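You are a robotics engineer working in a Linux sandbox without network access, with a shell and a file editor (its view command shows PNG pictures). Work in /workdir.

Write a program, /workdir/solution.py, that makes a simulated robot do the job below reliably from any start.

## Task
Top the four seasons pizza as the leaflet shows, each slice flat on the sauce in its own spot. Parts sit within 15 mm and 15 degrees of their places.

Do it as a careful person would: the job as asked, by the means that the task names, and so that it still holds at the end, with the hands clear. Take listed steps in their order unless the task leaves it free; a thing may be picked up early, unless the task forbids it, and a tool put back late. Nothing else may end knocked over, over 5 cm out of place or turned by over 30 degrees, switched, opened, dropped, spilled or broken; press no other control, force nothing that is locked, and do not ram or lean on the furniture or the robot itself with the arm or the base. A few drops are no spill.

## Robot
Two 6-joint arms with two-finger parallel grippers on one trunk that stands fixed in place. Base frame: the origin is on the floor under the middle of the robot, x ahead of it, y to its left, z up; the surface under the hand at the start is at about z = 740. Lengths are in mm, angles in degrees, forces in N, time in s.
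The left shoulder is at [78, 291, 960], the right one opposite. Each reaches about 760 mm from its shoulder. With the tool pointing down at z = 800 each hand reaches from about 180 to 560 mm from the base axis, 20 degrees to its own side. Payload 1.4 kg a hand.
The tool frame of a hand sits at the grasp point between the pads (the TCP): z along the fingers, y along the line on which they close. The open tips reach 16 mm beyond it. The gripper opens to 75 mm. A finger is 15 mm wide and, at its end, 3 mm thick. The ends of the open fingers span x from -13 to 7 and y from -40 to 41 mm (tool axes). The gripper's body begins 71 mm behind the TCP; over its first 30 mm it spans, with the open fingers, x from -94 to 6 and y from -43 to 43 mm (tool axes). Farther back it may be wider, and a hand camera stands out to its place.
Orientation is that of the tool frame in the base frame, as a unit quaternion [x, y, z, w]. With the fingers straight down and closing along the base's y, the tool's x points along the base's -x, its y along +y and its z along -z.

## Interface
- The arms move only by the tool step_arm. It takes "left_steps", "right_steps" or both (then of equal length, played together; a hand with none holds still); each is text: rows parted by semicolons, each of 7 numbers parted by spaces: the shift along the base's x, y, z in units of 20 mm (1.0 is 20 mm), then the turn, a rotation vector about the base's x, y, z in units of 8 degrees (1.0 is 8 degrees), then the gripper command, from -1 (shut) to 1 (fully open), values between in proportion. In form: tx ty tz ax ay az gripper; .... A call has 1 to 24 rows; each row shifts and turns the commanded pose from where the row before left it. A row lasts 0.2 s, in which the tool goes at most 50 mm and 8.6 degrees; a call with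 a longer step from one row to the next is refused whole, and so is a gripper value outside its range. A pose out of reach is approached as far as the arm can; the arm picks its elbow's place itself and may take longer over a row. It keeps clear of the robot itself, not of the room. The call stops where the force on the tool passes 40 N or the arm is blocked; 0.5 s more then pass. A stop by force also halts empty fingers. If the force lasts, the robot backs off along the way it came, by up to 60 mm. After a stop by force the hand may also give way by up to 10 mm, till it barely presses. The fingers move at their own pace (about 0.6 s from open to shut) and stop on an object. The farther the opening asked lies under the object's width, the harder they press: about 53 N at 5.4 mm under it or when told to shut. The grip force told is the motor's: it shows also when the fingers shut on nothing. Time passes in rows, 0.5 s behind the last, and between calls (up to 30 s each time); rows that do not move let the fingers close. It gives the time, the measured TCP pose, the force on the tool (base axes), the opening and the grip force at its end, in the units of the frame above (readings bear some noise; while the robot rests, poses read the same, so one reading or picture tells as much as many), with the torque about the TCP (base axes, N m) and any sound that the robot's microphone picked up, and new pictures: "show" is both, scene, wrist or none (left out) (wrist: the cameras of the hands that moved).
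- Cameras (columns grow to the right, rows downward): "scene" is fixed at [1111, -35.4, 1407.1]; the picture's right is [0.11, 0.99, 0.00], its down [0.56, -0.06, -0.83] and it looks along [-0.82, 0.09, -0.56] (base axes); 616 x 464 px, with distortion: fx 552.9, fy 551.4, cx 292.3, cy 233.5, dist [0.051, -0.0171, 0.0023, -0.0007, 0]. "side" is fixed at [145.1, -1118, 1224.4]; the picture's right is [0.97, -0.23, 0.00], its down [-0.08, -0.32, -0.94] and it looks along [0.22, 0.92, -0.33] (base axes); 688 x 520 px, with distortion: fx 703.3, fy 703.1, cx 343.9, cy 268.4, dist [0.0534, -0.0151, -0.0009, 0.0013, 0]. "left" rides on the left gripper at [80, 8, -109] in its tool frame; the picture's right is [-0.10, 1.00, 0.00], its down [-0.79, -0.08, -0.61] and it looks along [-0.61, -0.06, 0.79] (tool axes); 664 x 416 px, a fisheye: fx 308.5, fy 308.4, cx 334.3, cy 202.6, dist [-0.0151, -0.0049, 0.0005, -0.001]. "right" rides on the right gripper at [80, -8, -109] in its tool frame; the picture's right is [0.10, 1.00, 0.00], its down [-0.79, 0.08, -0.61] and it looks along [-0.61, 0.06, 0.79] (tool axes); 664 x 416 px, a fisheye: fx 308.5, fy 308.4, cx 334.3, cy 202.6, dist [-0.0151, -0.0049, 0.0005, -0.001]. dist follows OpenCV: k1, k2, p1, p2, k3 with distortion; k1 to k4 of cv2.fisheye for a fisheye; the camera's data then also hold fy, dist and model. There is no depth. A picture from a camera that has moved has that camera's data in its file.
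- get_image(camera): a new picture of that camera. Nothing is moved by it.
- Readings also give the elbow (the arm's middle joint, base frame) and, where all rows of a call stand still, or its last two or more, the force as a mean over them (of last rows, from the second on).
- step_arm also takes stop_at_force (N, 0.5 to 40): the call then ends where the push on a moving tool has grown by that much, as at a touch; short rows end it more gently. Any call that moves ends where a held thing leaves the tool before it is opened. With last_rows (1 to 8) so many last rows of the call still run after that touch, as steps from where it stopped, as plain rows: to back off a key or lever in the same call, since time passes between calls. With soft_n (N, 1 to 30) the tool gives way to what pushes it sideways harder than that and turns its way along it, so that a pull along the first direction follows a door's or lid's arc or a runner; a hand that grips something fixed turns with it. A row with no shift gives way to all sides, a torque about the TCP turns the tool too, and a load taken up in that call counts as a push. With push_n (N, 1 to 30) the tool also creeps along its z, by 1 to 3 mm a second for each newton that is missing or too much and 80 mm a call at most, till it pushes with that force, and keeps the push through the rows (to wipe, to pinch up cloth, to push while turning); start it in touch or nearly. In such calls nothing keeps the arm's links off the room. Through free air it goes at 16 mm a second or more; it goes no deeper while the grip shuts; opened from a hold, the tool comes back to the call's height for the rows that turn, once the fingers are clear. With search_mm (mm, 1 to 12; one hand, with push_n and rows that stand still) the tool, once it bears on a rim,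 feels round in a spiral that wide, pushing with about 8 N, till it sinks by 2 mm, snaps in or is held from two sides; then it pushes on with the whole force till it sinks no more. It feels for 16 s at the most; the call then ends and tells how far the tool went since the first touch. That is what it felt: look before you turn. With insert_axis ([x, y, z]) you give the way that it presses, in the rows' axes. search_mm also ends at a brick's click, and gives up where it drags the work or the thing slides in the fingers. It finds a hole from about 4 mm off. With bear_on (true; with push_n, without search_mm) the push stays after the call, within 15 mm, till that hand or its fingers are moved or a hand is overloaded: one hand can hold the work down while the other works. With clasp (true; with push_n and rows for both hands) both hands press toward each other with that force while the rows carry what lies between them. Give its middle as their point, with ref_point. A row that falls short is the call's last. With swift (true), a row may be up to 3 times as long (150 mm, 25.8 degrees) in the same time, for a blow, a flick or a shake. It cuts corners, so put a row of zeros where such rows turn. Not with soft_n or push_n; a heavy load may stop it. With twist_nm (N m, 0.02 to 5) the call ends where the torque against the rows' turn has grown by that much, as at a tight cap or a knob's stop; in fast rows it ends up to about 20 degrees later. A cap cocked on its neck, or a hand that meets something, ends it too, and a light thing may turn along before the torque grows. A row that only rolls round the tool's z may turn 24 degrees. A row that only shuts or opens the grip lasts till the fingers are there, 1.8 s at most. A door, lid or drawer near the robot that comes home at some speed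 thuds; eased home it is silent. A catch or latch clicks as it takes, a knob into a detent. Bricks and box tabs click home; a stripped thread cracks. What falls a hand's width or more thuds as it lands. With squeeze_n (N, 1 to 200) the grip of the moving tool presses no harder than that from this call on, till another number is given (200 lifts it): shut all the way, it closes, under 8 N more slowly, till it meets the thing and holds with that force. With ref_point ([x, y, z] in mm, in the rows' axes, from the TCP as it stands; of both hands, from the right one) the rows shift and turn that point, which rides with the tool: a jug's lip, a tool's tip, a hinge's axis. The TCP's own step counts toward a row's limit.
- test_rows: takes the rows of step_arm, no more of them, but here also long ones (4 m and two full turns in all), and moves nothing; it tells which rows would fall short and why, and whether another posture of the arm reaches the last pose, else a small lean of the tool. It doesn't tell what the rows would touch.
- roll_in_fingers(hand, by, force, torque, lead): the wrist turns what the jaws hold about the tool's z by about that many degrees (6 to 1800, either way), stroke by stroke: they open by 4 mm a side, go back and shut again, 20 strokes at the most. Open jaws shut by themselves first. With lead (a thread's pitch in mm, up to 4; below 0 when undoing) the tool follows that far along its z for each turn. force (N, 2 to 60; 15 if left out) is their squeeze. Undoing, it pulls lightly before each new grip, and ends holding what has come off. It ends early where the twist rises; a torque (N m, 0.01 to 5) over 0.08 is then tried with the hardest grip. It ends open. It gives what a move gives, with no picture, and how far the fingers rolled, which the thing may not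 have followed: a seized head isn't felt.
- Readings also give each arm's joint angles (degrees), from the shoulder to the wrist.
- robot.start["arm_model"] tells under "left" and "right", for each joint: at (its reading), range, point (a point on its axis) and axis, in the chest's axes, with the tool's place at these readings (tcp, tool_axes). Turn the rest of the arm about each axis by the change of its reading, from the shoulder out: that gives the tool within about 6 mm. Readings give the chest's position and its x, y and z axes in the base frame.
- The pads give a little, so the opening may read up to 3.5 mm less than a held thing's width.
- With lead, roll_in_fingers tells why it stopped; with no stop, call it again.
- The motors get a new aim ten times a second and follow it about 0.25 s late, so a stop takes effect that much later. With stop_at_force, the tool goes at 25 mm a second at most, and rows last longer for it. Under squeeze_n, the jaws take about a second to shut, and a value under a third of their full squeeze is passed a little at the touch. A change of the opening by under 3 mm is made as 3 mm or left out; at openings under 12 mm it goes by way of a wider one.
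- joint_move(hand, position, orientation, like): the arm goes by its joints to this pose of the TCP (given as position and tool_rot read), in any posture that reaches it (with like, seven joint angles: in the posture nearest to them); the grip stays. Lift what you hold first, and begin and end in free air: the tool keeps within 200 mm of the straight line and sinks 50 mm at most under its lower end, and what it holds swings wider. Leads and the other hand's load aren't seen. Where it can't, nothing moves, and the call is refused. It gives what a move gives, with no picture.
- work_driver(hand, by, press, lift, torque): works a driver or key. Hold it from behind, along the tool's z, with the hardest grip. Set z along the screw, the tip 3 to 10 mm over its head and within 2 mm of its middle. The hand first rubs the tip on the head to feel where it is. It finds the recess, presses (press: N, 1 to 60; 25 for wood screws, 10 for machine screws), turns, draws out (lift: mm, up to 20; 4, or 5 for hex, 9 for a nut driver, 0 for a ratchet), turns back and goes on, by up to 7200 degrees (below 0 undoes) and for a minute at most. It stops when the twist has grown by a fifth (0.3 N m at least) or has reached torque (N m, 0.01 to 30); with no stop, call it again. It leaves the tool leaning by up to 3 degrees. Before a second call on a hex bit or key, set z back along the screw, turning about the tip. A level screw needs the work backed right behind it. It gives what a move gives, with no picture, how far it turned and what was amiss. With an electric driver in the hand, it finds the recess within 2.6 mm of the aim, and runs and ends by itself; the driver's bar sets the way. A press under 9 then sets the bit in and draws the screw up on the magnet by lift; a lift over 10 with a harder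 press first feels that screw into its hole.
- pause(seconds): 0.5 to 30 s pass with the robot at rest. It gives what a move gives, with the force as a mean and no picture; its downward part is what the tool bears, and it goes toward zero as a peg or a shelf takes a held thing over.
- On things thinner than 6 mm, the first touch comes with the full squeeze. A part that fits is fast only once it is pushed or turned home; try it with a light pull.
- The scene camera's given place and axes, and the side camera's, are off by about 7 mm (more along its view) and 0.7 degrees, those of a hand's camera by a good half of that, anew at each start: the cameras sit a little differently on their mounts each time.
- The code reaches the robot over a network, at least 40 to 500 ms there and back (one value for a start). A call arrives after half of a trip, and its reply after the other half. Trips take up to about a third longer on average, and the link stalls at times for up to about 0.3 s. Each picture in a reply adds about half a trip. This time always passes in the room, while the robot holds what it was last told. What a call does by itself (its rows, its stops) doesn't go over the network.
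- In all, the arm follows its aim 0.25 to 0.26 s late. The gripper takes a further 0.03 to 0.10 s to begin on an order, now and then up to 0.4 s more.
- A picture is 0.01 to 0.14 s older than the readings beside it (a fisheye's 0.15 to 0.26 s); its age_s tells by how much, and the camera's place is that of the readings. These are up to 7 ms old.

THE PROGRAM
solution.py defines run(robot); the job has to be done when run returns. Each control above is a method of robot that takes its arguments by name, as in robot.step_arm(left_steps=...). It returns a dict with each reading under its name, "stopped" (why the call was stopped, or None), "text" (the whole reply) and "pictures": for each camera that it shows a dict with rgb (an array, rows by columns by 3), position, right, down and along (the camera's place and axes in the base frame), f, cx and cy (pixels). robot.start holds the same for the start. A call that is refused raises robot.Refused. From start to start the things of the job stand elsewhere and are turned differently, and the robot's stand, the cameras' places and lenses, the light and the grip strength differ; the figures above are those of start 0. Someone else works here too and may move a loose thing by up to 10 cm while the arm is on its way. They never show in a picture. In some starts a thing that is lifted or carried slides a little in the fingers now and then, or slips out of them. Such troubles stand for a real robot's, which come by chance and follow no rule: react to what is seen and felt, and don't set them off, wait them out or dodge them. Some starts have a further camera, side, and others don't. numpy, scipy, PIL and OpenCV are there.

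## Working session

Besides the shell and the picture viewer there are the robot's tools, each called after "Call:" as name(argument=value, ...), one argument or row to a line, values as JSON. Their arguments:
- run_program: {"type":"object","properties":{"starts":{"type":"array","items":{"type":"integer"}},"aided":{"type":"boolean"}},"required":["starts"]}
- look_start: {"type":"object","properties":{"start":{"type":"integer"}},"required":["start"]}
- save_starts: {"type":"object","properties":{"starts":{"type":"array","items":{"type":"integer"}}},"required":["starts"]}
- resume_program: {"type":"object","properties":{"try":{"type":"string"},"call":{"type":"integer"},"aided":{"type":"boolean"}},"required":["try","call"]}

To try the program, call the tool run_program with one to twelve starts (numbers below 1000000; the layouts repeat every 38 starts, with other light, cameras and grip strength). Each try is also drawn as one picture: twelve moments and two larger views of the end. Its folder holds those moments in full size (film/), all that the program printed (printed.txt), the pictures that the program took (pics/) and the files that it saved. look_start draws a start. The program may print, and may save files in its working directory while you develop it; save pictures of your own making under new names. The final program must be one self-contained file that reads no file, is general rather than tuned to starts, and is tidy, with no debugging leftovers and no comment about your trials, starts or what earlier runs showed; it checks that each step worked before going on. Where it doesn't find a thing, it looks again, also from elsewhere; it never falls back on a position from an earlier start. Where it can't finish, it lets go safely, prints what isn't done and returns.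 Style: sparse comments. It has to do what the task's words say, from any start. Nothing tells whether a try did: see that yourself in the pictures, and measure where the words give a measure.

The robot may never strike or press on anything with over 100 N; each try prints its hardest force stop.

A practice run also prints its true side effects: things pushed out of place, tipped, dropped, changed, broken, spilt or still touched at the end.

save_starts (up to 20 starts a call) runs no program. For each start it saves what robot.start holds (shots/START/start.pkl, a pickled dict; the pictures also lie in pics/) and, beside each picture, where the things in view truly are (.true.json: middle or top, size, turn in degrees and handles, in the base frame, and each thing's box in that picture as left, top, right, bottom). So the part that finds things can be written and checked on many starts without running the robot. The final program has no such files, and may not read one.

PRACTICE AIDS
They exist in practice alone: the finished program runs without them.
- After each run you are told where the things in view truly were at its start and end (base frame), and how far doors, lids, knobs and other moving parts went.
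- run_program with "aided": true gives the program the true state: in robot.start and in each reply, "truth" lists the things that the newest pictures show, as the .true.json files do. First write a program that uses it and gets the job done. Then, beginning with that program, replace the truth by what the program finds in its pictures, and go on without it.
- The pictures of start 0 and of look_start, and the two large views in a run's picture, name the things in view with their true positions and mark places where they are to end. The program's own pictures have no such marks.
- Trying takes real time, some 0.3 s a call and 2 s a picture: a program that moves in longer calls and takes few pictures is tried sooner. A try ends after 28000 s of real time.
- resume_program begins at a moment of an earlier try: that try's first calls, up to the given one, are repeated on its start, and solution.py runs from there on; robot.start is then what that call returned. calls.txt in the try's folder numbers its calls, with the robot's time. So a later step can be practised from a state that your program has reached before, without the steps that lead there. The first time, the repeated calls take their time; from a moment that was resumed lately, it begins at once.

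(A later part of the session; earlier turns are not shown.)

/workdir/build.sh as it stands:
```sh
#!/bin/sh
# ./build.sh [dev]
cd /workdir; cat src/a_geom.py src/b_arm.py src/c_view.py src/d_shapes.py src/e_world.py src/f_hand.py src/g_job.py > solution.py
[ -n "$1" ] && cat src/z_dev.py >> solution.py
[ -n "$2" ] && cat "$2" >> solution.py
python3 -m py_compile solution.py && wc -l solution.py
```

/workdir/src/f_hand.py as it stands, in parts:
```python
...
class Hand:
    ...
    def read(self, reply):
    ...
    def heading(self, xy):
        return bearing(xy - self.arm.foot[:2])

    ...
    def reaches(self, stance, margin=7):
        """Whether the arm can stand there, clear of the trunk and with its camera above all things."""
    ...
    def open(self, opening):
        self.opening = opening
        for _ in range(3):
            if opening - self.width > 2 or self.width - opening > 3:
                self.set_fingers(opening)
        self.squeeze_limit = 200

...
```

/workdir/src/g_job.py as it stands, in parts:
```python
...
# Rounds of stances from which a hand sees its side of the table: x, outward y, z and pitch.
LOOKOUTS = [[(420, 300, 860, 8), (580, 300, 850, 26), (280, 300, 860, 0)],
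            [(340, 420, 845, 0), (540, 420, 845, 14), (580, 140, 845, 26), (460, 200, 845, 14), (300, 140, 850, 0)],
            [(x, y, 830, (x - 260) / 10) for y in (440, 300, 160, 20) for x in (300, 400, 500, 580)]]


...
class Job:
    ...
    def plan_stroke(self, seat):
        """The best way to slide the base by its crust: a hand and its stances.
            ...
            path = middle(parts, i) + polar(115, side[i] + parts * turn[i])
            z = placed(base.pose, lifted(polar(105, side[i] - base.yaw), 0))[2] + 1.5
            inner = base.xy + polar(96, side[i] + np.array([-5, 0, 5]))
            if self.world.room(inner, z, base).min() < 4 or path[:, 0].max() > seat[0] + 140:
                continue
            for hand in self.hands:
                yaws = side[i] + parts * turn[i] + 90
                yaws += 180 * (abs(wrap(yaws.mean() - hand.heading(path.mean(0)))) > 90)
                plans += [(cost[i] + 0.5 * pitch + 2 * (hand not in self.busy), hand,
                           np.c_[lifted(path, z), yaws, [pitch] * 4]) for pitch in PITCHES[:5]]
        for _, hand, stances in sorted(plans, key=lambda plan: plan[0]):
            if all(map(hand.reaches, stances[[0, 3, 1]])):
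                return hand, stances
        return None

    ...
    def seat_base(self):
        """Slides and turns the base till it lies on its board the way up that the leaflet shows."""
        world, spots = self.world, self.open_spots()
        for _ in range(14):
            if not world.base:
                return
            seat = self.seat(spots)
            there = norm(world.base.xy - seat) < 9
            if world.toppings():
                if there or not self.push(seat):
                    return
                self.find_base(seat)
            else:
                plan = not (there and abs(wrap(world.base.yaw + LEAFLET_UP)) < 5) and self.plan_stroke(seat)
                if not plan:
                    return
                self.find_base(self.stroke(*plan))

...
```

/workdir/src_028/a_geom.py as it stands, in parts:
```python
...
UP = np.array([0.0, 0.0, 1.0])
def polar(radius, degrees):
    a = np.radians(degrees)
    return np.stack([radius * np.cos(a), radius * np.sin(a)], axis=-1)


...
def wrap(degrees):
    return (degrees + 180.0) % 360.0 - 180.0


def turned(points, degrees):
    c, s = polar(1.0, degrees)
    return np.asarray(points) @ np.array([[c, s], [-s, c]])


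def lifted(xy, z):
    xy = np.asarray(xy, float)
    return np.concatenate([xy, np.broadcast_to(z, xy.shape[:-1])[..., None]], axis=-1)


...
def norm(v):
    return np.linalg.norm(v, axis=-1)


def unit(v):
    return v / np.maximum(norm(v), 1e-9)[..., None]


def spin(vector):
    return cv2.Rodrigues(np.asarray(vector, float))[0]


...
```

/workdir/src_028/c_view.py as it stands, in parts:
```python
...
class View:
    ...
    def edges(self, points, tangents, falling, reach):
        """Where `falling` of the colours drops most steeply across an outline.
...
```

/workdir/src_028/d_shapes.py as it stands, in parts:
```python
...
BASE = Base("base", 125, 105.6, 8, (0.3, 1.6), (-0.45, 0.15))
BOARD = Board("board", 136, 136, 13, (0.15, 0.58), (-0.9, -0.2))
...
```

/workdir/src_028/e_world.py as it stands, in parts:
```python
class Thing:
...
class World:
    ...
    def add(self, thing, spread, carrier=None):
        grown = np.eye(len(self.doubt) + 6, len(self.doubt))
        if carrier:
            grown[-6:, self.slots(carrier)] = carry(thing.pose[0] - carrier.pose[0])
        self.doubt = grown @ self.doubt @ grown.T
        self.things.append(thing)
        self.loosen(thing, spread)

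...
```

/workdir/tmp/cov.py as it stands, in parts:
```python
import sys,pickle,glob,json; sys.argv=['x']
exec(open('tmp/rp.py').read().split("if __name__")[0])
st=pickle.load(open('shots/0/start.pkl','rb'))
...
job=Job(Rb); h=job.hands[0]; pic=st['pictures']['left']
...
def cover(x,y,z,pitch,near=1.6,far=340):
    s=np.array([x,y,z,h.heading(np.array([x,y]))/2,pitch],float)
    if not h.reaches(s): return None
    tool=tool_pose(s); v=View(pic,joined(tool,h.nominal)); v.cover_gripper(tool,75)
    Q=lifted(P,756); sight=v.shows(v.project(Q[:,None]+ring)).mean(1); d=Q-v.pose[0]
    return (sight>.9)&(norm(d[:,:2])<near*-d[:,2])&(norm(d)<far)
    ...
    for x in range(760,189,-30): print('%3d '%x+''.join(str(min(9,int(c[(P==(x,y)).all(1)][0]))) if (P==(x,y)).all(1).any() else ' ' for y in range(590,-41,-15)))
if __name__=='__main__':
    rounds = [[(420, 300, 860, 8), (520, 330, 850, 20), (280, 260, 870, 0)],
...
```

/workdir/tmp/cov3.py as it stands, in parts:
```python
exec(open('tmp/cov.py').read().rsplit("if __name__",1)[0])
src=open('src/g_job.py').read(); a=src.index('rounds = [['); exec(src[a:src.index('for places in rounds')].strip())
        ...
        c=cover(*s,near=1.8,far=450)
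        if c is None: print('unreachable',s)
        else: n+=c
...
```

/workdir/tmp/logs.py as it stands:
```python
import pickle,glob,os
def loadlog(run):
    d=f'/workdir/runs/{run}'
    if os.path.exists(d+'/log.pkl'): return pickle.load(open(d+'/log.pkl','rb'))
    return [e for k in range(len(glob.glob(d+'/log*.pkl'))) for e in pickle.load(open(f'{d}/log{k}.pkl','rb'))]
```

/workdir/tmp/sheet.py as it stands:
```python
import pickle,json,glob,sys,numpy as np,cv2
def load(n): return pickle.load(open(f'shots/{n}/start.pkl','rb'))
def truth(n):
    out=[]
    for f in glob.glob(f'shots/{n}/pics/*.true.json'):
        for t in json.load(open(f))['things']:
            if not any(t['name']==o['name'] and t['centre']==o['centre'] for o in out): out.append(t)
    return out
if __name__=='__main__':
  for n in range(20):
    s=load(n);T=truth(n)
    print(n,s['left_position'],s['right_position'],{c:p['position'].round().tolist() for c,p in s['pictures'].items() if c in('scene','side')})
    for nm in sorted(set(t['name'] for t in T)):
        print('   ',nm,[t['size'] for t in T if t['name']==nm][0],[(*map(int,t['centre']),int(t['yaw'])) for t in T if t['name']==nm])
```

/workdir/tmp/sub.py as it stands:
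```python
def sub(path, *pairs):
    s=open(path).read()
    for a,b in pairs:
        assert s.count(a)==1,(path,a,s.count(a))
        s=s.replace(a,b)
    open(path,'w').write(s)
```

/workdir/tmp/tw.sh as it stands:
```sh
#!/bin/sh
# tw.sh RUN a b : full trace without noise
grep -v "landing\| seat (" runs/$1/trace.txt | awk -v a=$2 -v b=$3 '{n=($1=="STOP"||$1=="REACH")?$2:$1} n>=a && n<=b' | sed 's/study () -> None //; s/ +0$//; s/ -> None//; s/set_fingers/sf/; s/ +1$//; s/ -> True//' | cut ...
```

```bash
cd /workdir; cat > tmp/cov4.py <<'EOF'
exec(open('tmp/cov.py').read().rsplit("if __name__",1)[0])
P=np.array([(x,y) for x in range(175,761,15) for y in range(-40,561,15) if norm(np.array([x,y])-h.arm.foot[:2])<680],float)
def show(c):
    for x in list(range(745,264,-30))+list(range(250,174,-15)): print('%3d '%x+''.join(str(min(9,int(c[(P==(x,y)).all(1)][0]))) if (P==(x,y)).all(1).any() else ' ' for y in range(560,-41,-15)))
def safe(s):
    ok=True
    for dx in (-22,22):
        job.world.errors[24]=dx; x,y,z,p=s; ok&=h.reaches(np.array([x,y,z,h.heading(np.array([x,y]))/2,p],float))
    job.world.errors[24]=0; return ok
def rep(rounds):
    n=np.zeros(len(P))
    for k,r in enumerate(rounds):
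        for s in r:
            c=cover(*s,near=1.7,far=430)
            if c is None or not safe(s): print('unreachable',s)
            if c is not None: n+=c
        print('round',k,'zero',(n==0).sum(),'one',(n==1).sum()); 
        if k<3: show(n)
if __name__=='__main__':
    for s in [(x,y,z,p) for x in (240,260,280,300) for y in (140,300,440) for z in (840,860) for p in (-10,-20,-28)]:
        c=cover(*s,near=1.7,far=430)
        if c is not None and safe(s): print(s,c[P[:,0]<240].sum(),c.sum(),end=' | ')
EOF
python3 tmp/cov4.py
```

```text
(240, 140, 840, -10) 105 362 | (240, 140, 840, -20) 118 349 | (240, 140, 840, -28) 130 342 | (240, 140, 860, -10) 109 390 | (240, 140, 860, -20) 127 377 | (240, 140, 860, -28) 142 370 | (240, 300, 840, -10) 202 456 | (240, 300, 840, -20) 205 400 | (240, 300, 840, -28) 199 352 | (240, 300, 860, -10) 205 470 | (240, 300, 860, -20) 205 403 | (240, 300, 860, -28) 194 350 | (240, 440, 840, -10) 118 367 | (240, 440, 840, -20) 141 355 | (240, 440, 840, -28) 150 334 | (240, 440, 860, -10) 133 396 | (240, 440, 860, -20) 152 369 | (240, 440, 860, -28) 143 325 | (260, 140, 840, -10) 90 381 | (260, 140, 840, -20) 111 373 | (260, 140, 840, -28) 130 369 | (260, 140, 860, -10) 93 411 | (260, 140, 860, -20) 120 403 | (260, 300, 840, -10) 181 484 | (260, 300, 840, -20) 205 452 | (260, 300, 840, -28) 205 411 | (260, 300, 860, -10) 191 512 | (260, 300, 860, -20) 203 458 | (260, 300, 860, -28) 200 402 | (260, 440, 840, -10) 97 379 | (260, 440, 840, -20) 145 387 | (260, 440, 840, -28) 156 367 | (260, 440, 860, -10) 109 404 | (260, 440, 860, -20) 154 401 | (260, 440, 860, -28) 152 360 | (280, 140, 840, -10) 71 393 | (280, 140, 840, -20) 94 388 | (280, 140, 860, -10) 74 425 | (280, 140, 860, -20) 102 420 | (280, 300, 840, -10) 143 506 | (280, 300, 840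, -20) 189 488 | (280, 300, 840, -28) 205 466 | (280, 300, 860, -10) 159 536 | (280, 300, 860, -20) 195 502 | (280, 300, 860, -28) 200 459 | (280, 440, 840, -10) 70 384 | (280, 440, 840, -20) 114 392 | (280, 440, 840, -28) 158 405 | (280, 440, 860, -10) 78 413 | (280, 440, 860, -20) 132 417 | (300, 140, 840, -10) 57 404 | (300, 140, 840, -20) 74 406 | (300, 140, 860, -10) 60 433 | (300, 140, 860, -20) 79 437 | (300, 300, 840, -10) 89 507 | (300, 300, 840, -20) 154 513 | (300, 300, 840, -28) 190 502 | (300, 300, 860, -10) 111 540 | (300, 300, 860, -20) 166 528 | (300, 440, 840, -10) 39 382 | (300, 440, 840, -20) 81 395 | (300, 440, 860, -10) 46 415 | (300, 440, 860, -20) 102 425 | 
```

```bash
cd /workdir; cat > tmp/cov5.py <<'EOF'
exec(open('tmp/cov4.py').read().rsplit("if __name__",1)[0])
rep([[(420, 300, 860, 8), (580, 300, 850, 26), (270, 300, 860, -14)],
     [(340, 420, 845, 0), (540, 420, 845, 14), (580, 140, 845, 26), (460, 200, 845, 14), (300, 140, 850, 0), (250,440,850,-18)],
     [(x, y, 830, (x - 340) / 7) for y in (440, 300, 160, 20) for x in (240, 320, 410, 500, 580)]])
EOF
python3 tmp/cov5.py
```

```text
round 0 zero 236 one 1080
745                                          
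715       001110101111111110001000           
685 000001111111122222222211111111000000     
655 0001111111111222222222221111111100000000 
625 01111111111111222222222111111111100000000
595 12222111111111222222222111111111121000000
565 11112221111111222222221111111122222100000
535 11111111100000011111110011112222111110000
505 11111111111000011111110000111111111111100
475 11111111111111111111111111111111111111110
445 11111111111111111111111111111111111111111
415 22211111111111111111111111111111111111111
385 12222111111111122222221111111111122222100
355 11111111000000011111110011111122222111100
325 11111111110000011111100000011221111111110
295 11111111111100011111100001111111111111110
265 11111111111111111111111111111111111111111
250 11111111111111111111111111111111111111111
235 11111111111111111111111111111111111111111
220 11111111111111111111111111111111111111111
205 11111111111111111111111111111111111111111
190 11111111111111111111111111111111111111111
175 11111110000000000000111111111111111111111
unreachable (540, 420, 845, 14)
round 1 zero 26 one 202
745                                          
715       112221201111122221012111           
685 000002222222222333344433222222111111     
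655 0001112222222333344444554433333211111111 
625 12111122222343444444445444443332211111111
595 23333222233333455544445444444322232111111
565 22223333333333444443333333444333333322221
535 22222333322323344433332344333222233332222
505 22223344445433344443343332332322222233322
475 11111222444433333334333333334433333222221
445 11111223333433333344433444434443333332222
415 22211122333322223333444333444444333322222
385 23222112233333344445554333344434443333211
355 22222233222222233444443344444453322111100
325 22223333331122234444433333344442221112221
295 22222333333212244444433334333333222222221
265 22222122222222222222222333333333222222222
250 32111122222222222222222222333333222222222
235 22212222222222222222222222223332222222222
220 22222222222222222222222222222222222222222
205 22222222222222222222222222222211222222222
190 22222222222222222222222222222111112222222
175 22222221111111111111222222221111111222222
unreachable (580, 20, 830, 34.285714285714285)
round 2 zero 21 one 43
745                                          
715       112221201111122221012111           
685 000002222222222333344433222222111111     
655 0002223333344555455666775545555522222222 
625 23223344556565689998887679987776533234333
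595 44555577788756999999999899999877675444444
565 44457988888789999999998899999977776767754
535 43356777655678899999998999999888666676675
505 35556788899877899999999998999988655466655
475 44433666999998899999999999999987775556765
445 54355668887988898899999999999998888866677
415 55545578887767789999999999999999878876555
385 56555557797777899999999999999989887787544
355 55555467566655577999999999999997765447744
325 55547776774566689999989999999999876668885
295 55555777786546799999998888899999666787775
265 44455466667756667777877669999987667776666
250 54334465445554555555556677899877666666776
235 55423444444555555555555567777876665667776
220 54444444444555555555555555576666566666676
205 44444444444444445555555555544644566666667
190 44444444444444444444555555444334446666666
175 34444443333333333333444554443333344566664
```

```bash
cd /workdir; sh tmp/tw.sh 029_start77 20 160 170 | grep -v "forget_base\|find_base\|^[0-9]* [0-9]*s move ([0-9,.-]*8[0-9][0-9]\.[0-9],[-0-9.]*,[0-9.]*\])" | cut -c1-170 | sed 's/(the readings.*//; s/; the commanded.*//' | awk '$1<75 || $1=="STOP" || $3=="stroke"'
```

```text
22 32s L moz(-9,-2,0) cou(-10,-2,-0) cou(-9,-2,0) boa(-8,-1,-0) bas(-9,-0,0,-0)
22 39s move ([598.2,2.7,792.0,320.0,36.0] [598.2,2.7,785.0,320.0,36.0]) [2.1,3.5,3.6]
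25 40s L cou(-11,-2,-0) cou(-10,-3,-0) cou(-10,-3,-0) bas(-8,-2,0,-1)
25 43s move ([599.2,1.5,767.1,320.0,36.0]) [0.0,-0.2,1.1]
25 43s shift ([599.2,1.5,767.1,320.0,36.0] 2) -> 1.1 
26 44s move ([599.2,1.5,757.1,320.0,36.0]) [-2.1,2.5,-5.6]
27 47s sf (0 0 0) w15.4 F7.0
27 47s shut () -> 15.4 
   STOP 28 stopped in row 12 (left hand): the held thing left the tool
28 50s move ([583.7,43.8,757.1,330.8,36.0] [560.6,82.6,757.1,341.7,36.0] [530.7,116.9,757.1,352.5,36.0]) -> False [0.0,0.0,0.0]
29 52s sf (32) w32.0 F0.1
30 53s move ([565.5,76.7,792.0,-17.5,38.6]) [0.6,-1.5,1.3]
22 53s stroke (L [[598.2,2.7,763.0,320.0,36.0],[582.6,45.0,763.0,330.8,36.0],[559.5,83.8,763.0,341.7,36.0],[529.7,118.0,763.0,352.5,36.0]]) -> [530.9,-33.0]  +9
31 55s move ([473.7,7.4,855.0,-35.3,14.0]) [-0.8,-0.9,-0.1]
34 56s L boa(-6,-2,-0) bas(-7,-2,0,-0)
34 64s move ([611.2,33.9,792.0,310.0,36.0] [611.2,33.9,784.9,310.0,36.0]) [2.8,0.2,6.4]
37 65s L moz(-9,-3,0) bas(-7,-2,0,-0)
37 68s move ([611.0,33.9,766.9,310.0,36.0]) [1.8,-1.4,2.8]
38 70s move ([611.0,33.9,766.9,310.0,36.0]) [-0.7,0.5,-1.2]
37 70s shift ([611.0,33.9,766.9,310.0,36.0] 2) -> 1.5  +2
39 72s move ([611.0,33.9,756.9,310.0,36.0]) [-3.0,1.9,-6.5]
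40 74s sf (0 0 0) w15.0 F4.2
40 74s shut () -> 15.0 
   STOP 41 stopped in row 13 (left hand): the held thing left the tool
41 78s move ([579.6,79.3,756.9,325.8,36.0] [537.2,114.6,756.9,341.7,36.0] [487.0,137.5,756.9,357.5,36.0]) -> False [0.0,0.0,0.0]
42 79s sf (32) w32.3 F0.1
43 80s move ([542.2,109.1,792.0,-17.3,38.7]) [-0.1,0.0,-0.9]
34 80s stroke (L [[611.2,33.9,762.9,310.0,36.0],[579.8,79.3,762.9,325.8,36.0],[537.3,114.6,762.9,341.7,36.0],[487.1,137.4,762.9,357.5,36.0]]) -> [508.0,-0.6]  +10
44 83s move ([462.4,30.0,865.0,-33.9,10.0]) [-0.7,2.0,1.1]
47 84s L boa(-6,-2,-0) bas(-7,-2,0,-0) mus(-4,-1,0,1)
47 91s move ([300,420,900,0,0]) [3.7,0.4,4.2]
48 94s move ([423.3,-85.9,792.0,320.0,14.0] [423.3,-85.9,784.9,320.0,14.0]) [-0.0,2.3,3.6]
51 95s R cou(-11,-1,-0) oli(-10,-1,0) oli(-10,-0,-0) bas(-7,-2,1,-0)
51 99s move ([423.1,-85.9,766.9,320.0,14.0]) [-1.6,-1.0,2.0]
52 100s move ([423.1,-85.9,766.9,320.0,14.0]) [-1.2,1.8,1.6]
53 100s move ([423.1,-85.9,766.9,320.0,14.0]) [0.2,-1.1,0.8]
51 100s shift ([423.1,-85.9,766.9,320.0,14.0] 2) -> 1.4  +3
54 102s move ([423.1,-85.9,756.9,320.0,14.0]) [-1.3,-1.5,-5.0]
55 104s sf (0 0 0) w15.4 F3.3
55 104s shut () -> 15.4 
   STOP 56 stopped in row 1 (right hand): the force on the tool passed its limit at 40 N 
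56 105s move ([462.0,-109.2,756.9,333.3,14.0] [505.3,-122.7,756.9,346.7,14.0] [550.5,-125.9,756.9,360.0,14.0]) -> False [0.0,0.0,0.0]
57 106s sf (32) w32.3 F0.0
58 107s move ([433.3,-75.9,792.0,-40.3,13.8]) [7.4,7.2,5.8]
47 107s stroke (R [[423.3,-85.9,762.9,320.0,14.0],[462.2,-109.1,762.9,333.3,14.0],[505.5,-122.7,762.9,346.7,14.0],[550.7,-125.9,762.9,360.0,14.0]]) -> [507.6,11.8]  +12
59 111s move ([462.5,-19.6,865.0,34.9,10.0]) [6.8,6.9,7.9]
62 112s R moz(-10,-3,0) oli(-9,-2,-0) boa(-7,-2,-0) bas(-7,-2,0,-1) mus(-4,1,-0,-3)
62 118s move ([401.6,-15.4,792.0,460.0,14.0] [401.6,-15.4,784.8,460.0,14.0]) [2.7,6.2,4.3]
65 119s R bas(-7,-3,0,-1)
65 123s move ([401.8,-15.6,766.7,460.0,14.0]) [0.6,2.4,2.9]
66 124s move ([401.8,-15.6,766.7,460.0,14.0]) [0.5,1.8,2.2]
67 125s move ([401.8,-15.6,766.7,460.0,14.0]) [1.3,1.8,2.2]
68 126s move ([401.8,-15.6,766.7,460.0,14.0]) [1.6,1.6,0.8]
65 126s shift ([401.8,-15.6,766.7,460.0,14.0] 2) -> 2.4  +4
69 127s move ([401.8,-15.6,756.7,460.0,14.0]) [-1.5,-0.4,-5.6]
70 129s sf (0 0 0) w15.7 F6.0
70 129s shut () -> 15.7 
71 132s move ([410.2,-45.5,756.7,469.2,14.0] [423.4,-73.8,756.7,478.3,14.0] [440.9,-99.6,756.7,487.5,14.0]) [2.7,-14.1,-5.7]
74 136s move ([440.9,-99.6,756.7,127.5,14.0]) [-4.4,-1.9,-5.9]
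62 138s stroke (R [[401.6,-15.4,762.8,460.0,14.0],[410.1,-45.4,762.8,469.2,14.0],[423.3,-73.7,762.8,478.3,14.0],[440.8,-99.5,762.8,487.5,14.0]]) -> [532.2,-29.6]  +15
80 156s stroke (L [[614.3,53.8,762.7,320.0,36.0],[572.1,93.1,762.7,336.7,36.0],[520.5,118.9,762.7,353.3,36.0],[463.9,129.3,762.7,370.0,36.0]]) -> [540.3,-34.3]  +4
   STOP 93 stopped in row 11 (left hand): the held thing left the tool
87 178s stroke (L [[613.3,55.0,762.9,320.0,36.0],[571.1,94.3,762.9,336.7,36.0],[519.6,120.1,762.9,353.3,36.0],[462.9,130.5,762.9,370.0,36.0]]) -> [520.2,-4.3]  +9
99 208s stroke (R [[456.4,-104.8,762.8,330.0,14.0],[486.0,-115.2,762.8,339.2,14.0],[516.9,-120.7,762.8,348.3,14.0],[548.2,-121.1,762.8,357.5,14.0]]) -> [553.2,-6.4]  +14
116 229s stroke (L [[585.1,104.1,762.8,340.0,26.0],[550.3,116.6,762.8,350.8,26.0],[513.8,122.4,762.8,361.7,26.0],[476.8,121.2,762.8,372.5,26.0]]) -> [545.8,-3.5]  +9
128 254s stroke (L [[525.6,109.5,763.3,370.0,14.0],[488.2,106.8,763.3,380.8,14.0],[451.9,97.2,763.3,391.7,14.0],[418.0,81.0,763.3,402.5,14.0]]) -> [495.8,-4.1]  +12
143 282s stroke (R [[438.9,-105.0,762.8,330.0,14.0],[451.7,-105.1,762.8,333.3,14.0],[464.5,-104.5,762.8,336.7,14.0],[477.3,-103.1,762.8,340.0,14.0]]) -> [516.6,4.7]  +13
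22 285s seat_base ()  +137
```

```bash
cd /workdir; cat tmp/lg.py | head -30; python3 tmp/lg.py 029_start77 49 62 | cut -c1-260
```

```text
import sys,pickle,numpy as np
L=__import__('logs').loadlog(sys.argv[1])
for i in range(int(sys.argv[2]),int(sys.argv[3])+1):
    n,kw,r=L[i]
    if n!='step_arm': print(i,n,kw,r.get('time')); continue
    s='left' if 'left_steps' in kw else 'right'; rows=np.array([[float(x) for x in a.split()] for a in kw[s+'_steps'].split(';')])
    print(i,s[0],'t%.1f'%r['time'],len(rows),(rows[:,:6].sum(0)*[20,20,20,8,8,8]).round(1).tolist(),'g%.0f'%((rows[-1,6]+1)*37.5),r[s+'_position'],'F',r[s+'_contact_force'],'w',r[s+'_width'],r[s+'_finger_force'],'q',np.round(r[s+'_joint angles']).astype(int).tolist(),r['stopped'] or '')
    if len(sys.argv)>4: print(r['text'])
49 pause {'seconds': 0.5} 94.8
50 get_image {'camera': 'right'} None
51 r t98.7 3 [-2.9, 3.4, -17.0, 0.0, -0.3, -0.3] g38 [429.2, -75.5, 781.6] F [0.7, -0.1, 0.9] w 38.1 0.1 q [31, 42, 0, 92, 38, 103, 67] 
52 r t99.5 1 [-0.3, -1.6, 4.9, -0.1, -0.2, -0.4] g38 [428.6, -78.5, 781.9] F [7.5, 4.4, -1.1] w 38.1 0.1 q [31, 42, 0, 92, 38, 103, 67] 
53 r t100.2 1 [-0.1, 3.9, 2.2, 0.8, -0.1, 1.1] g38 [427.1, -75.2, 782.7] F [2.2, 0.0, -0.9] w 38.1 0.2 q [31, 42, 0, 92, 38, 103, 67] 
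54 r t101.6 4 [-0.3, -5.5, -18.4, -0.3, 1.0, -0.9] g38 [429.6, -76.3, 778.6] F [-2.7, -0.8, 4.5] w 37.8 0.1 q [31, 42, 0, 93, 36, 103, 67] 
55 r t104.2 3 [0.0, 0.0, 0.0, 0.0, 0.0, 0.0] g0 [431.6, -75.0, 779.3] F [0.4, 0.4, 4.3] w 15.4 3.3 q [31, 42, 0, 93, 36, 102, 67] 
56 r t104.9 15 [133.2, -42.0, 3.3, -2.3, -1.7, 40.2] g0 [438.6, -67.6, 785.7] F [3.7, 3.6, 0.9] w 12.5 9.9 q [31, 42, 0, 92, 35, 102, 68] stopped in row 1 (right hand): the force on the tool passed its limit at 40 N (the readings are from after the stop); the 
57 r t105.8 1 [0.0, 0.0, 0.0, 0.0, 0.0, 0.0] g32 [432.1, -71.8, 781.4] F [1.4, 1.1, 0.2] w 32.3 0.0 q [31, 42, 0, 92, 36, 102, 67] 
58 r t107.0 3 [-1.8, 1.6, 20.9, -3.0, 2.4, 0.1] g32 [430.2, -73.9, 802.5] F [-3.8, -3.4, -0.5] w 32.3 0.0 q [31, 43, 0, 86, 46, 103, 67] 
59 r t110.6 15 [30.4, 57.9, 73.5, -2.3, 1.5, 75.7] g75 [462.1, -16.1, 875.2] F [-2.7, -2.4, -1.2] w 74.9 0.1 q [36, 52, 0, 52, 63, 92, -3] 
60 pause {'seconds': 0.5} 111.6
61 get_image {'camera': 'right'} None
62 r t118.3 13 [-56.2, 8.4, -80.5, 0.7, -1.1, 65.2] g38 [405.4, -7.6, 797.9] F [1.1, -0.7, 2.2] w 37.8 0.0 q [41, 44, 0, 85, 41, 79, -62] 
```

```bash
cd /workdir; cat tmp/strokes.py
```

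```text
import sys,re,glob,numpy as np
sys.path.insert(0,'tmp')
from logs import loadlog
exec(open('src/a_geom.py').read())
for f in sorted(glob.glob('runs/02[5-9]*/trace.txt')+glob.glob('runs/03*/trace.txt')):
    run=f.split('/')[1]; T=open(f).read().split('\n'); L=loadlog(run)
    def base(i):
        return next((t for t in L[i][2].get('truth') or [] if t['name']=='pizza base'),None)
    for k,l in enumerate(T):
        if ' shut ' in l:
            n=int(l.split()[0])+int(l.split('+')[-1]); s=next(x for x in T[k:] if ' stroke ' in x); side='left' if '(L' in s else 'right'
            S=np.array(eval(s[s.index('[['):s.index(']]')+2])); b=base(n-1); e=base(n); r=L[n-1][2]
            if not b or not e: continue
            d=S[-1,:2]-S[0,:2]; rad=unit(S[0,:2]-b['centre'][:2]); st=L[n][2].get('stopped')
            m=[x for x in T[:k] if ' move ' in x][-1]; mi=eval(m[m.rindex('['):m.rindex(']')+1])
            print('%-12s %s p%2d w%.1f F%4.1f dz%.1f pull%4.0f side%4.0f turn%4.0f dF%s'%(run,side[0],S[0,4],r[side+'_width'],r[side+'_finger_force'],mi[2],d@rad,np.cross(rad,d),S[-1,3]-S[0,3],''),'end w%.1f F%.1f'%(L[n][2][side+'_width'],L[n][2][side+'_finger_force']),'moved %3.0f %3.0f'%(norm(np.subtract(e['centre'],b['centre'])),wrap(e['yaw']-b['yaw'])),st[:17] if st else '')
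```

```bash
cd /workdir; cat > tmp/strokes2.py <<'EOF'
import sys,re,glob,numpy as np,pickle,os
sys.path.insert(0,'tmp')
from logs import loadlog
exec(open('src/a_geom.py').read())
C=pickle.load(open('tmp/strokes.pkl','rb')) if os.path.exists('tmp/strokes.pkl') else {}
for f in sorted(glob.glob('runs/02[5-9]*/trace.txt')+glob.glob('runs/03*/trace.txt')):
    run=f.split('/')[1]
    if run in C: continue
    T=open(f).read().split('\n'); C[run]=[]
    try: L=loadlog(run)
    except Exception: continue
    def base(i):
        return next((t for t in L[i][2].get('truth') or [] if t['name']=='pizza base'),None)
    for k,l in enumerate(T):
        if ' shut ' in l:
            n=int(l.split()[0])+int(l.split('+')[-1]); s=next(x for x in T[k:] if ' stroke ' in x); side='left' if '(L' in s else 'right'
            S=np.array(eval(s[s.index('[['):s.index(']]')+2])); b=base(n-1); e=base(n); r=L[n-1][2]
            if not b or not e or L[n][0]!='step_arm': continue
            d=S[-1,:2]-S[0,:2]; rad=unit(S[0,:2]-b['centre'][:2]); st=L[n][2].get('stopped')
            m=[x for x in T[:k] if ' move ' in x][-1]; mi=eval(m[m.rindex('['):m.rindex(']')+1])
            rows=len(L[n][1][side+'_steps'].split(';'))
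            fwd=polar(1,S[0,3])@unit(S[1,:2]-S[0,:2])
            C[run].append(dict(run=run,side=side[0],pitch=S[0,4],w=r[side+'_width'],F=r[side+'_finger_force'],dz=mi[2],pull=unit(S[1,:2]-S[0,:2])@rad,fwd=fwd,length=norm(d),turn=S[-1,3]-S[0,3],w1=L[n][2][side+'_width'],moved=norm(np.subtract(e['centre'],b['centre'])),turned=wrap(e['yaw']-b['yaw']),rows=rows,stop=int(st.split()[3]) if st else 0,z=b['centre'][2]))
pickle.dump(C,open('tmp/strokes.pkl','wb'))
A=[a for v in C.values() for a in v]; print(len(A),sum(a['stop']>0 for a in A))
def tab(name,f,edges):
    print(name,end=': ')
    for lo,hi in zip(edges,edges[1:]):
        B=[a for a in A if lo<=f(a)<hi]; print('[%g,%g) %d/%d'%(lo,hi,sum(a['stop']>0 for a in B),len(B)),end='  ')
    print()
tab('pitch',lambda a:a['pitch'],[0,15,21,27,32,40]); tab('fwd',lambda a:a['fwd'],[-1.1,-.8,-.3,.3,.8,1.1]); tab('turn',lambda a:abs(a['turn']),[0,10,20,30,40,60]); tab('len',lambda a:a['length'],[0,40,80,120,160,250]); tab('pull',lambda a:a['pull'],[-1.1,-.5,-.1,.2,.5,.8,1.1]); tab('dz',lambda a:a['dz'],[-12,-7,-6,-5,-4,-2,5]); tab('w',lambda a:a['w'],[10,14.5,15.2,15.8,16.5,25]); tab('F',lambda a:a['F'],[0,3,4,5,7,30])
for a in A:
    if a['stop']: print('%(run)s %(side)s p%(pitch)d w%(w).1f F%(F).1f dz%(dz).1f pull%(pull).1f fwd%(fwd).1f len%(length)d turn%(turn)d -> %(turned)d row %(stop)d/%(rows)d w1 %(w1).1f'%a)
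EOF
python3 tmp/strokes2.py
```

```text
122 27
pitch: [0,15) 15/91  [15,21) 1/7  [21,27) 1/7  [27,32) 2/5  [32,40) 8/12  
fwd: [-1.1,-0.8) 14/43  [-0.8,-0.3) 6/11  [-0.3,0.3) 1/11  [0.3,0.8) 1/11  [0.8,1.1) 5/46  
turn: [0,10) 3/31  [10,20) 3/19  [20,30) 6/17  [30,40) 4/20  [40,60) 11/35  
len: [0,40) 0/27  [40,80) 5/22  [80,120) 7/28  [120,160) 8/18  [160,250) 7/27  
pull: [-1.1,-0.5) 0/18  [-0.5,-0.1) 3/27  [-0.1,0.2) 11/40  [0.2,0.5) 3/15  [0.5,0.8) 5/11  [0.8,1.1) 5/11  
dz: [-12,-7) 0/0  [-7,-6) 4/18  [-6,-5) 14/69  [-5,-4) 7/29  [-4,-2) 2/6  [-2,5) 0/0  
w: [10,14.5) 0/0  [14.5,15.2) 2/11  [15.2,15.8) 5/34  [15.8,16.5) 13/67  [16.5,25) 7/10  
F: [0,3) 2/7  [3,4) 4/19  [4,5) 4/20  [5,7) 14/63  [7,30) 3/13  
025_start5 l p14 w16.3 F2.8 dz-5.3 pull1.0 fwd-0.3 len56 turn5 -> 1 row 9/9 w1 1.8
026_start11 l p14 w16.1 F3.9 dz-5.1 pull0.6 fwd0.8 len144 turn-32 -> -19 row 11/15 w1 13.5
026_start16 l p14 w16.0 F4.6 dz-5.8 pull0.9 fwd-0.5 len110 turn15 -> 12 row 12/13 w1 12.9
026_start17 l p36 w15.7 F6.6 dz-4.8 pull0.8 fwd-0.7 len129 turn25 -> 27 row 15/15 w1 13.9
027_start57 r p36 w16.1 F6.0 dz-4.8 pull0.4 fwd-0.9 len157 turn-42 -> -23 row 12/16 w1 0.0
027_start57 r p36 w16.8 F4.2 dz-4.0 pull0.1 fwd-1.0 len167 turn-50 -> -7 row 8/18 w1 0.3
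027_start57 r p14 w16.1 F5.6 dz-4.4 pull0.9 fwd-0.4 len49 turn-5 -> -2 row 6/6 w1 0.0
027_start57 r p31 w15.4 F6.8 dz-4.9 pull-0.0 fwd-1.0 len165 turn-50 -> -22 row 13/18 w1 2.1
027_start57 r p20 w15.0 F6.6 dz-4.9 pull0.1 fwd-1.0 len85 turn-25 -> -9 row 3/13 w1 0.0
027_start59 r p36 w15.9 F4.9 dz-6.2 pull0.1 fwd-1.0 len166 turn-47 -> -39 row 16/16 w1 13.1
027_start63 l p14 w16.6 F6.4 dz-5.6 pull0.7 fwd0.7 len134 turn-27 -> -24 row 15/15 w1 0.2
027_start65 r p14 w16.0 F3.1 dz-5.3 pull0.0 fwd1.0 len117 turn35 -> 26 row 13/13 w1 15.7
027_start68 l p26 w15.2 F6.5 dz-6.2 pull0.6 fwd-0.8 len103 turn22 -> 9 row 10/12 w1 0.0
027_start68 l p14 w16.4 F6.0 dz-6.3 pull1.0 fwd-0.2 len46 turn2 -> 3 row 6/6 w1 13.0
028_start48 r p14 w16.6 F5.3 dz-5.7 pull-0.0 fwd-1.0 len109 turn-32 -> -4 row 6/13 w1 15.3
028_start51 l p14 w16.6 F2.6 dz-5.5 pull0.9 fwd-0.5 len99 turn12 -> 7 row 17/17 w1 12.3
029_start76 l p14 w16.6 F5.2 dz-5.6 pull0.2 fwd1.0 len145 turn-42 -> -19 row 11/15 w1 15.7
029_start77 l p36 w15.4 F7.0 dz-5.6 pull0.6 fwd-0.9 len134 turn32 -> 19 row 12/16 w1 0.0
029_start77 l p36 w15.0 F4.2 dz-6.5 pull0.1 fwd-1.0 len161 turn47 -> 24 row 13/17 w1 12.2
029_start77 r p14 w15.4 F3.3 dz-5.0 pull-0.2 fwd1.0 len133 turn40 -> -5 row 1/15 w1 12.5
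029_start77 l p36 w16.0 F6.2 dz-5.8 pull0.1 fwd-1.0 len168 turn50 -> 23 row 11/16 w1 13.4
029_start78 l p14 w16.4 F6.3 dz-5.3 pull-0.2 fwd-1.0 len157 turn-47 -> -17 row 11/16 w1 14.7
029_start78 l p14 w17.1 F5.6 dz-5.7 pull0.1 fwd-1.0 len69 turn-20 -> -7 row 10/11 w1 15.0
029_start80 l p31 w16.1 F7.4 dz-5.2 pull0.5 fwd-0.9 len172 turn-42 -> -37 row 18/18 w1 0.0
029_start80 l p14 w17.0 F3.3 dz-5.2 pull0.0 fwd-1.0 len59 turn-17 -> -4 row 7/10 w1 14.5
029_start83 r p14 w16.3 F5.0 dz-4.4 pull0.3 fwd-1.0 len80 turn-22 -> -11 row 10/12 w1 14.5
029_start85 r p36 w16.1 F8.1 dz-3.1 pull-0.4 fwd0.9 len172 turn50 -> 45 row 14/17 w1 0.0
```

```bash
cd /workdir; sh tmp/tw.sh 029_start80 196 215 150 | grep -v " move (\[[0-9,.-]*\]) \[" ; echo; sh tmp/tw.sh 029_start80 251 265 150 | grep -v " move (\[[0-9,.-]*\]) \[\|search"; echo; sh tmp/tw.sh 029_start76 54 80 130 | grep -v "search\|plan"; echo;  sh tmp/tw.sh 029_start83 223 247 130 | grep -v "search\|plan"
```

```text
196 340s L mus(-6,4,0,0) bas(-4,4,0,0) tom(-4,3,1) tom(-4,4,0) tom(-4,4,0)
196 340s search ((L R) f) (mush[398, 301, 755] mush[506, 277, 755] mush[584, 273, 755] oliv[397, -230, 755] oliv[446, -218, 755] oliv[494, -206, 755] 
196 340s plan_transfer (mush[584, 273, 755] spot[32, -34] (L R)) -> (L 20 g-50) 
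196 344s move ([582.7,276.4,792.0,-62.7,20.0] [582.7,276.4,777.0,-62.7,20.0]) [0.9,2.1,2.9]
199 345s L boa mus(-6,3,0,0) mus(-6,4,0,0) bas(-4,4,0,0)
199 345s plan_transfer (mush[584, 273, 755] spot[32, -34] (L)) -> (L 20 g-50) 
199 348s shift ([582.9,276.3,759.3,-62.7,20.0] 2) -> 1.3  +2
201 352s shift ([582.9,276.3,748.0,-62.7,20.0]) -> 3.9  +5
209 355s L boa mus(-5,3,0,0) mus(-6,4,0,0) bas(-4,4,0,0) moz(-4,4,1)
196 355s pick (mush[584, 273, 755] spot[32, -34])  +13
209 355s search ((L R) f) (mush[398, 300, 755] mush[507, 277, 755] mush[584, 273, 755] oliv[397, -230, 755] oliv[446, -218, 755] oliv[494, -206, 755] 
209 355s plan_transfer (mush[507, 277, 755] spot[32, -34] (L R)) -> (L 20 g-50) 
209 358s move ([505.4,280.7,792.0,-66.7,20.0] [505.4,280.7,777.0,-66.7,20.0]) [-1.3,1.9,-0.3]
212 359s L mus(-7,2,0,-0) boa mus(-5,3,0,0) mus(-6,4,0,0)
212 359s plan_transfer (mush[507, 277, 755] spot[32, -34] (L)) -> (L 20 g-50) 
212 362s shift ([505.3,280.7,759.2,-66.7,20.0] 2) -> 2.0  +2
214 363s shift ([505.3,280.7,748.0,-66.7,20.0]) -> 1.0 
215 364s sf (36.2) w36.1 F0.2
215 365s pinch (34.4) w33.6 F1.8 +2
209 367s pick (mush[507, 277, 755] spot[32, -34]) -> L  +9

251 410s L oli(-3,1,0) oli(-2,2,0) oli(-2,3,0) oli(-3,3,1) bas(-4,4,0,0) tom(-4,4,0) mus(-3,3,0,-1) mus(-3,3,0,-0)
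251 410s plan_transfer (mush[585, 272, 755] spot[73, -37] (L R)) -> (L 31 g-50) 
251 414s move ([583.1,275.9,792.0,-62.9,31.0] [583.1,275.9,777.0,-62.9,31.0]) [1.6,1.7,1.7]
254 416s L boa mus(-5,3,0,0) moz(-3,3,1)
254 416s plan_transfer (mush[585, 272, 755] spot[73, -37] (L)) -> (L 31 g-50) 
254 420s shift ([583.1,276.0,759.4,-62.9,31.0] 2) -> 1.4  +2
256 424s shift ([583.1,276.0,747.7,-62.9,31.0]) -> 3.0  +5
264 427s L boa mus(-5,3,0,0) bas(-4,4,0,0) moz(-3,3,1) mus(-4,3,1,-0)
251 427s pick (mush[585, 272, 755] spot[73, -37])  +13
264 427s plan_transfer (mush[585, 272, 755] spot[73, -37] (L R)) -> (L 31 g-50) 
264 432s move ([583.3,276.0,792.0,-62.8,31.0] [583.3,276.0,777.0,-62.8,31.0]) [0.0,-1.5,0.1]
264 443s pick (mush[585, 272, 755] spot[73, -37]) -> L  +11

54 105s L mus(10,-6,0,-1) boa(7,-6,-0) bas(9,-6,0,-1)
54 110s move ([300,420,900,0,0]) [-0.8,0.4,-1.3]
55 112s move ([420.0,-300.0,860.0,0.0,8.0]) [-0.4,-0.1,1.1]
58 114s R boa oli(8,-6,0) oli(8,-5,0) bas(10,-6,0,-0) cou(7,-6,-0) cou(8,-7,-0) oli(8,-6,0)
58 118s move ([580.0,-300.0,850.0,0.0,26.0]) [1.1,-1.4,-1.4]
61 119s R 
61 124s move ([280.0,-300.0,860.0,0.0,0.0]) [-0.9,-0.1,0.2]
64 125s R oli(6,-5,0) oli(7,-6,0) oli(7,-5,0) cou(6,-6,-0) cou(6,-4,0)
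64 129s move ([300,-420,900,0,0]) [-0.1,-0.3,-0.6]
65 131s move ([420.0,300.0,860.0,0.0,8.0]) [-0.5,-0.4,-0.5]
68 132s L tom(12,-7,1) mus(11,-7,0,-1) mus(12,-7,0,-1) boa tom(12,-6,0) bas(10,-7,0,-1)
68 136s move ([580.0,300.0,850.0,0.0,26.0]) [0.5,-1.3,1.1]
71 137s L boa
71 141s move ([280.0,300.0,860.0,0.0,0.0]) [-2.0,0.4,-0.2]
74 142s L mus(11,-7,0,-0) mus(12,-6,0,-1) boa tom(12,-6,0) mus(11,-6,-0,-1) bas(10,-6,0,-0) tom(12,-6,2)
74 145s move ([300,420,900,0,0]) [1.1,2.6,1.6]
75 147s move ([340.0,-420.0,845.0,-11.6,0.0]) [-0.5,-0.3,-0.6]
78 148s R oli(7,-5,0) oli(7,-6,0) oli(8,-5,0) cou(6,-6,0) cou(7,-4,0) moz(8,-6,0)
78 152s move ([520.4,-214.1,792.0,9.9,14.0] [520.4,-214.1,777.0,9.9,14.0]) [0.3,1.0,1.4]
78 160s pick (mozz[520, -214, 757] spot[0, 0]) -> R  +9

223 346s R boa(-10,1,-0) bas(-9,-0,0,0) moz(-9,0,1) tom(-9,0,1) tom(-9,1,1) mus(-9,0,1,0) mus(-9,0,1,-0) cou(-9,0,0) cou(-8,1,0)
223 349s move ([420.0,-300.0,860.0,0.0,8.0]) [-0.2,0.1,-1.0]
226 351s R oli(-8,1,0) bas(-9,-0,0,0) moz(-9,0,1) mus(-9,0,1,0) mus(-9,0,1,0) oli(-8,0,0) mus(-9,1,1,0) cou(-9,0,0) oli(-8,1,0) co
226 353s move ([580.0,-300.0,850.0,0.0,26.0]) [0.3,-0.6,-0.7]
229 355s R boa mus(-9,1,1,0)
229 358s move ([280.0,-300.0,860.0,0.0,0.0]) [1.0,-1.4,-0.1]
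232 359s R bas(-9,-0,0,0) oli(-8,1,0) oli(-7,0,0) oli(-8,1,0)
232 361s move ([300,-420,900,0,0]) [0.7,-0.7,0.6]
233 363s move ([420.0,300.0,860.0,0.0,8.0]) [-0.9,-0.5,-1.3]
236 364s L moz(-10,0,1) tom(-9,0,1)
236 367s move ([580.0,300.0,850.0,0.0,26.0]) [-0.7,1.2,-0.5]
239 368s L boa
239 371s move ([280.0,300.0,860.0,0.0,0.0]) [-0.1,-0.2,-1.0]
242 372s L 
242 374s move ([300,420,900,0,0]) [-0.2,-0.5,-0.9]
243 376s move ([340.0,-420.0,845.0,-11.6,0.0]) [0.1,-0.3,-0.5]
246 377s R mus(-9,1,1,0) oli(-8,1,0) oli(-7,1,0) cou(-9,1,0) oli(-8,1,0) cou(-8,1,0) cou(-7,1,-0)
246 380s move ([362.5,-384.0,792.0,-20.0,14.0] [362.5,-384.0,777.0,-20.0,14.0]) [0.6,0.5,-0.1]
246 387s pick (cour[363, -384, 755] spot[-75, -37]) -> R  +8
```

```bash
cd /workdir; cat > tmp/e32.py <<'EOF'
import sys; sys.path.insert(0, 'tmp')
from sub import sub
sub('src/g_job.py',
("""LOOKOUTS = [[(420, 300, 860, 8), (580, 300, 850, 26), (280, 300, 860, 0)],
            [(340, 420, 845, 0), (540, 420, 845, 14), (580, 140, 845, 26), (460, 200, 845, 14), (300, 140, 850, 0)],
            [(x, y, 830, (x - 260) / 10) for y in (440, 300, 160, 20) for x in (300, 400, 500, 580)]]
""", """LOOKOUTS = [[(420, 300, 860, 8), (580, 300, 850, 26), (270, 300, 860, -14), (340, 420, 845, 0)],
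            [(540, 420, 845, 18), (580, 140, 845, 26), (460, 200, 845, 14), (300, 140, 850, 0), (250, 440, 850, -18)],
            [(x, y, 830, (x - 340) / 7) for y in (440, 300, 160, 20) for x in (240, 320, 410, 500, 580)]]
"""),
("for _ in range(14):", "for _ in range(20):"),
("""                plans += [(cost[i] + 0.5 * pitch + 2 * (hand not in self.busy), hand,
""", """                backward = max(polar(1, yaws[0]) @ (path[0] - path[-1]), 0)  # the pads hold less that way
                plans += [(cost[i] + 0.6 * pitch + 0.08 * backward + 2 * (hand not in self.busy), hand,
"""))
EOF
python3 tmp/e32.py && ./build.sh dev && awk 'length>120 {print FILENAME FNR": "length}' src/[a-g]*.py; cat tmp/t13.py | head -50
```

```text
1850 solution.py
import sys,pickle,time; sys.path.insert(0,'tmp')
from sheet import load,truth
exec(''.join(open(f'src/{f}.py').read() for f in('a_geom','b_arm','c_view','d_shapes','e_world','f_hand','g_job')))
B=pickle.load(open('tmp/boards.pkl','rb'))
class Rb: pass
for n in map(int,sys.argv[1:]):
    r=Rb(); r.start=load(n); T=truth(n); j=Job(r); w=j.world; t0=time.time()
    w.add(Thing(BOARD,(lifted(B.get(n,[420,0]),753),np.eye(3))),[1]*6)
    w.add(Thing(BASE,(lifted(B.get(n,[420,0]),761),spin(UP*-np.pi/2))),[1]*6); w.base.pose[0][:2]=j.seat(); out=[]
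    for s,_ in LEAFLET:
        for t,spot in zip([t for t in T if s.name in t['name']],[p for p in j.spots if p.shape is s]):
            th=Thing(s,(lifted(t['centre'][:2],t['foot_top_z'][1]),spin(UP*np.radians(t['yaw']+90)))); w.add(th,[1]*6)
            p=j.plan_transfer(th,spot,j.hands); out.append(s.name[:2]+(p[0].side[0].upper()+str(p[1])+'/%.0f'%np.degrees(p[0].arm.inverse(tool_pose(p[2].stance(th.xy,th.yaw,th.floor+3,p[1])),0,w.errors[p[0].slots],0)[2]) if p else 'NONE')); w.forget(th)
    print(n,np.round(w.base.xy-w.all_of(BOARD)[0].xy),*out,'%.0fs'%(time.time()-t0))
```

```bash
cd /workdir; cat > tmp/t14.py <<'EOF'
import sys,pickle,time; sys.path.insert(0,'tmp')
from sheet import load,truth
exec(''.join(open(f'{sys.argv[1]}/{f}.py').read() for f in('a_geom','b_arm','c_view','d_shapes','e_world','f_hand','g_job')))
B=pickle.load(open('tmp/boards.pkl','rb'))
class Rb: pass
tot=[];risk=0
for n in range(38):
    if n not in B: continue
    r=Rb(); r.start=load(n); T=truth(n); j=Job(r); w=j.world
    b=next(t for t in T if t['name']=='pizza base')
    w.add(Thing(BOARD,(lifted(B[n],753),np.eye(3))),[1]*6)
    w.add(Thing(BASE,(lifted(b['centre'][:2],761),spin(UP*np.radians(b['yaw'])))),[1]*6); base=w.base; k=0
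    for k in range(20):
        seat=j.seat(j.spots)
        if norm(base.xy-seat)<9 and abs(wrap(base.yaw+90))<5: break
        p=j.plan_stroke(seat)
        if not p: k+=.5; break
        S=p[1]; t=S[-1,3]-S[0,3]; end=S[-1,:2]+turned(base.xy-S[0,:2],t); j.busy=[p[0]]
        back=polar(1,S[0,3])@unit(S[1,:2]-S[0,:2])<-.3
        risk+=(norm(S[-1,:2]-S[0,:2])>40)*min(.9,(.37 if back else .12)*(2 if S[0,4]>30 else 1))
        base.pose=(lifted(base.xy+.9*(end-base.xy),761),spin(UP*np.radians(base.yaw+.85*t)))
    tot.append(k)
print(tot,sum(tot),risk)
EOF
(python3 tmp/t14.py src_028 & python3 tmp/t14.py src; wait)
```

```text
[2, 5, 5, 5, 1, 2, 3, 5, 3, 2, 3, 2, 2, 2, 6, 2, 4, 2, 4, 3, 3, 5, 2, 2, 3, 5, 5, 2, 2, 2, 2, 4, 5, 5] 110 23.640000000000008
[2, 6, 5.5, 5, 1, 2, 3, 7, 4, 2, 3, 2, 2, 2, 8, 2, 5, 2, 4, 3, 4, 5, 2, 2, 3, 7, 5, 2, 2, 2, 2, 4, 6, 5] 121.5 20.47999999999999
```

```bash
cd /workdir; cat > tmp/e33.py <<'EOF'
import sys; sys.path.insert(0, 'tmp')
from sub import sub
sub('src/g_job.py',
("""                backward = max(polar(1, yaws[0]) @ (path[0] - path[-1]), 0)  # the pads hold less that way
                plans += [(cost[i] + 0.6 * pitch + 0.08 * backward + 2 * (hand not in self.busy), hand,
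""", """                plans += [(cost[i] + 0.5 * pitch + 2 * (hand not in self.busy), hand,
"""))
EOF
python3 tmp/e33.py && ./build.sh dev
```

```text
1849 solution.py
```

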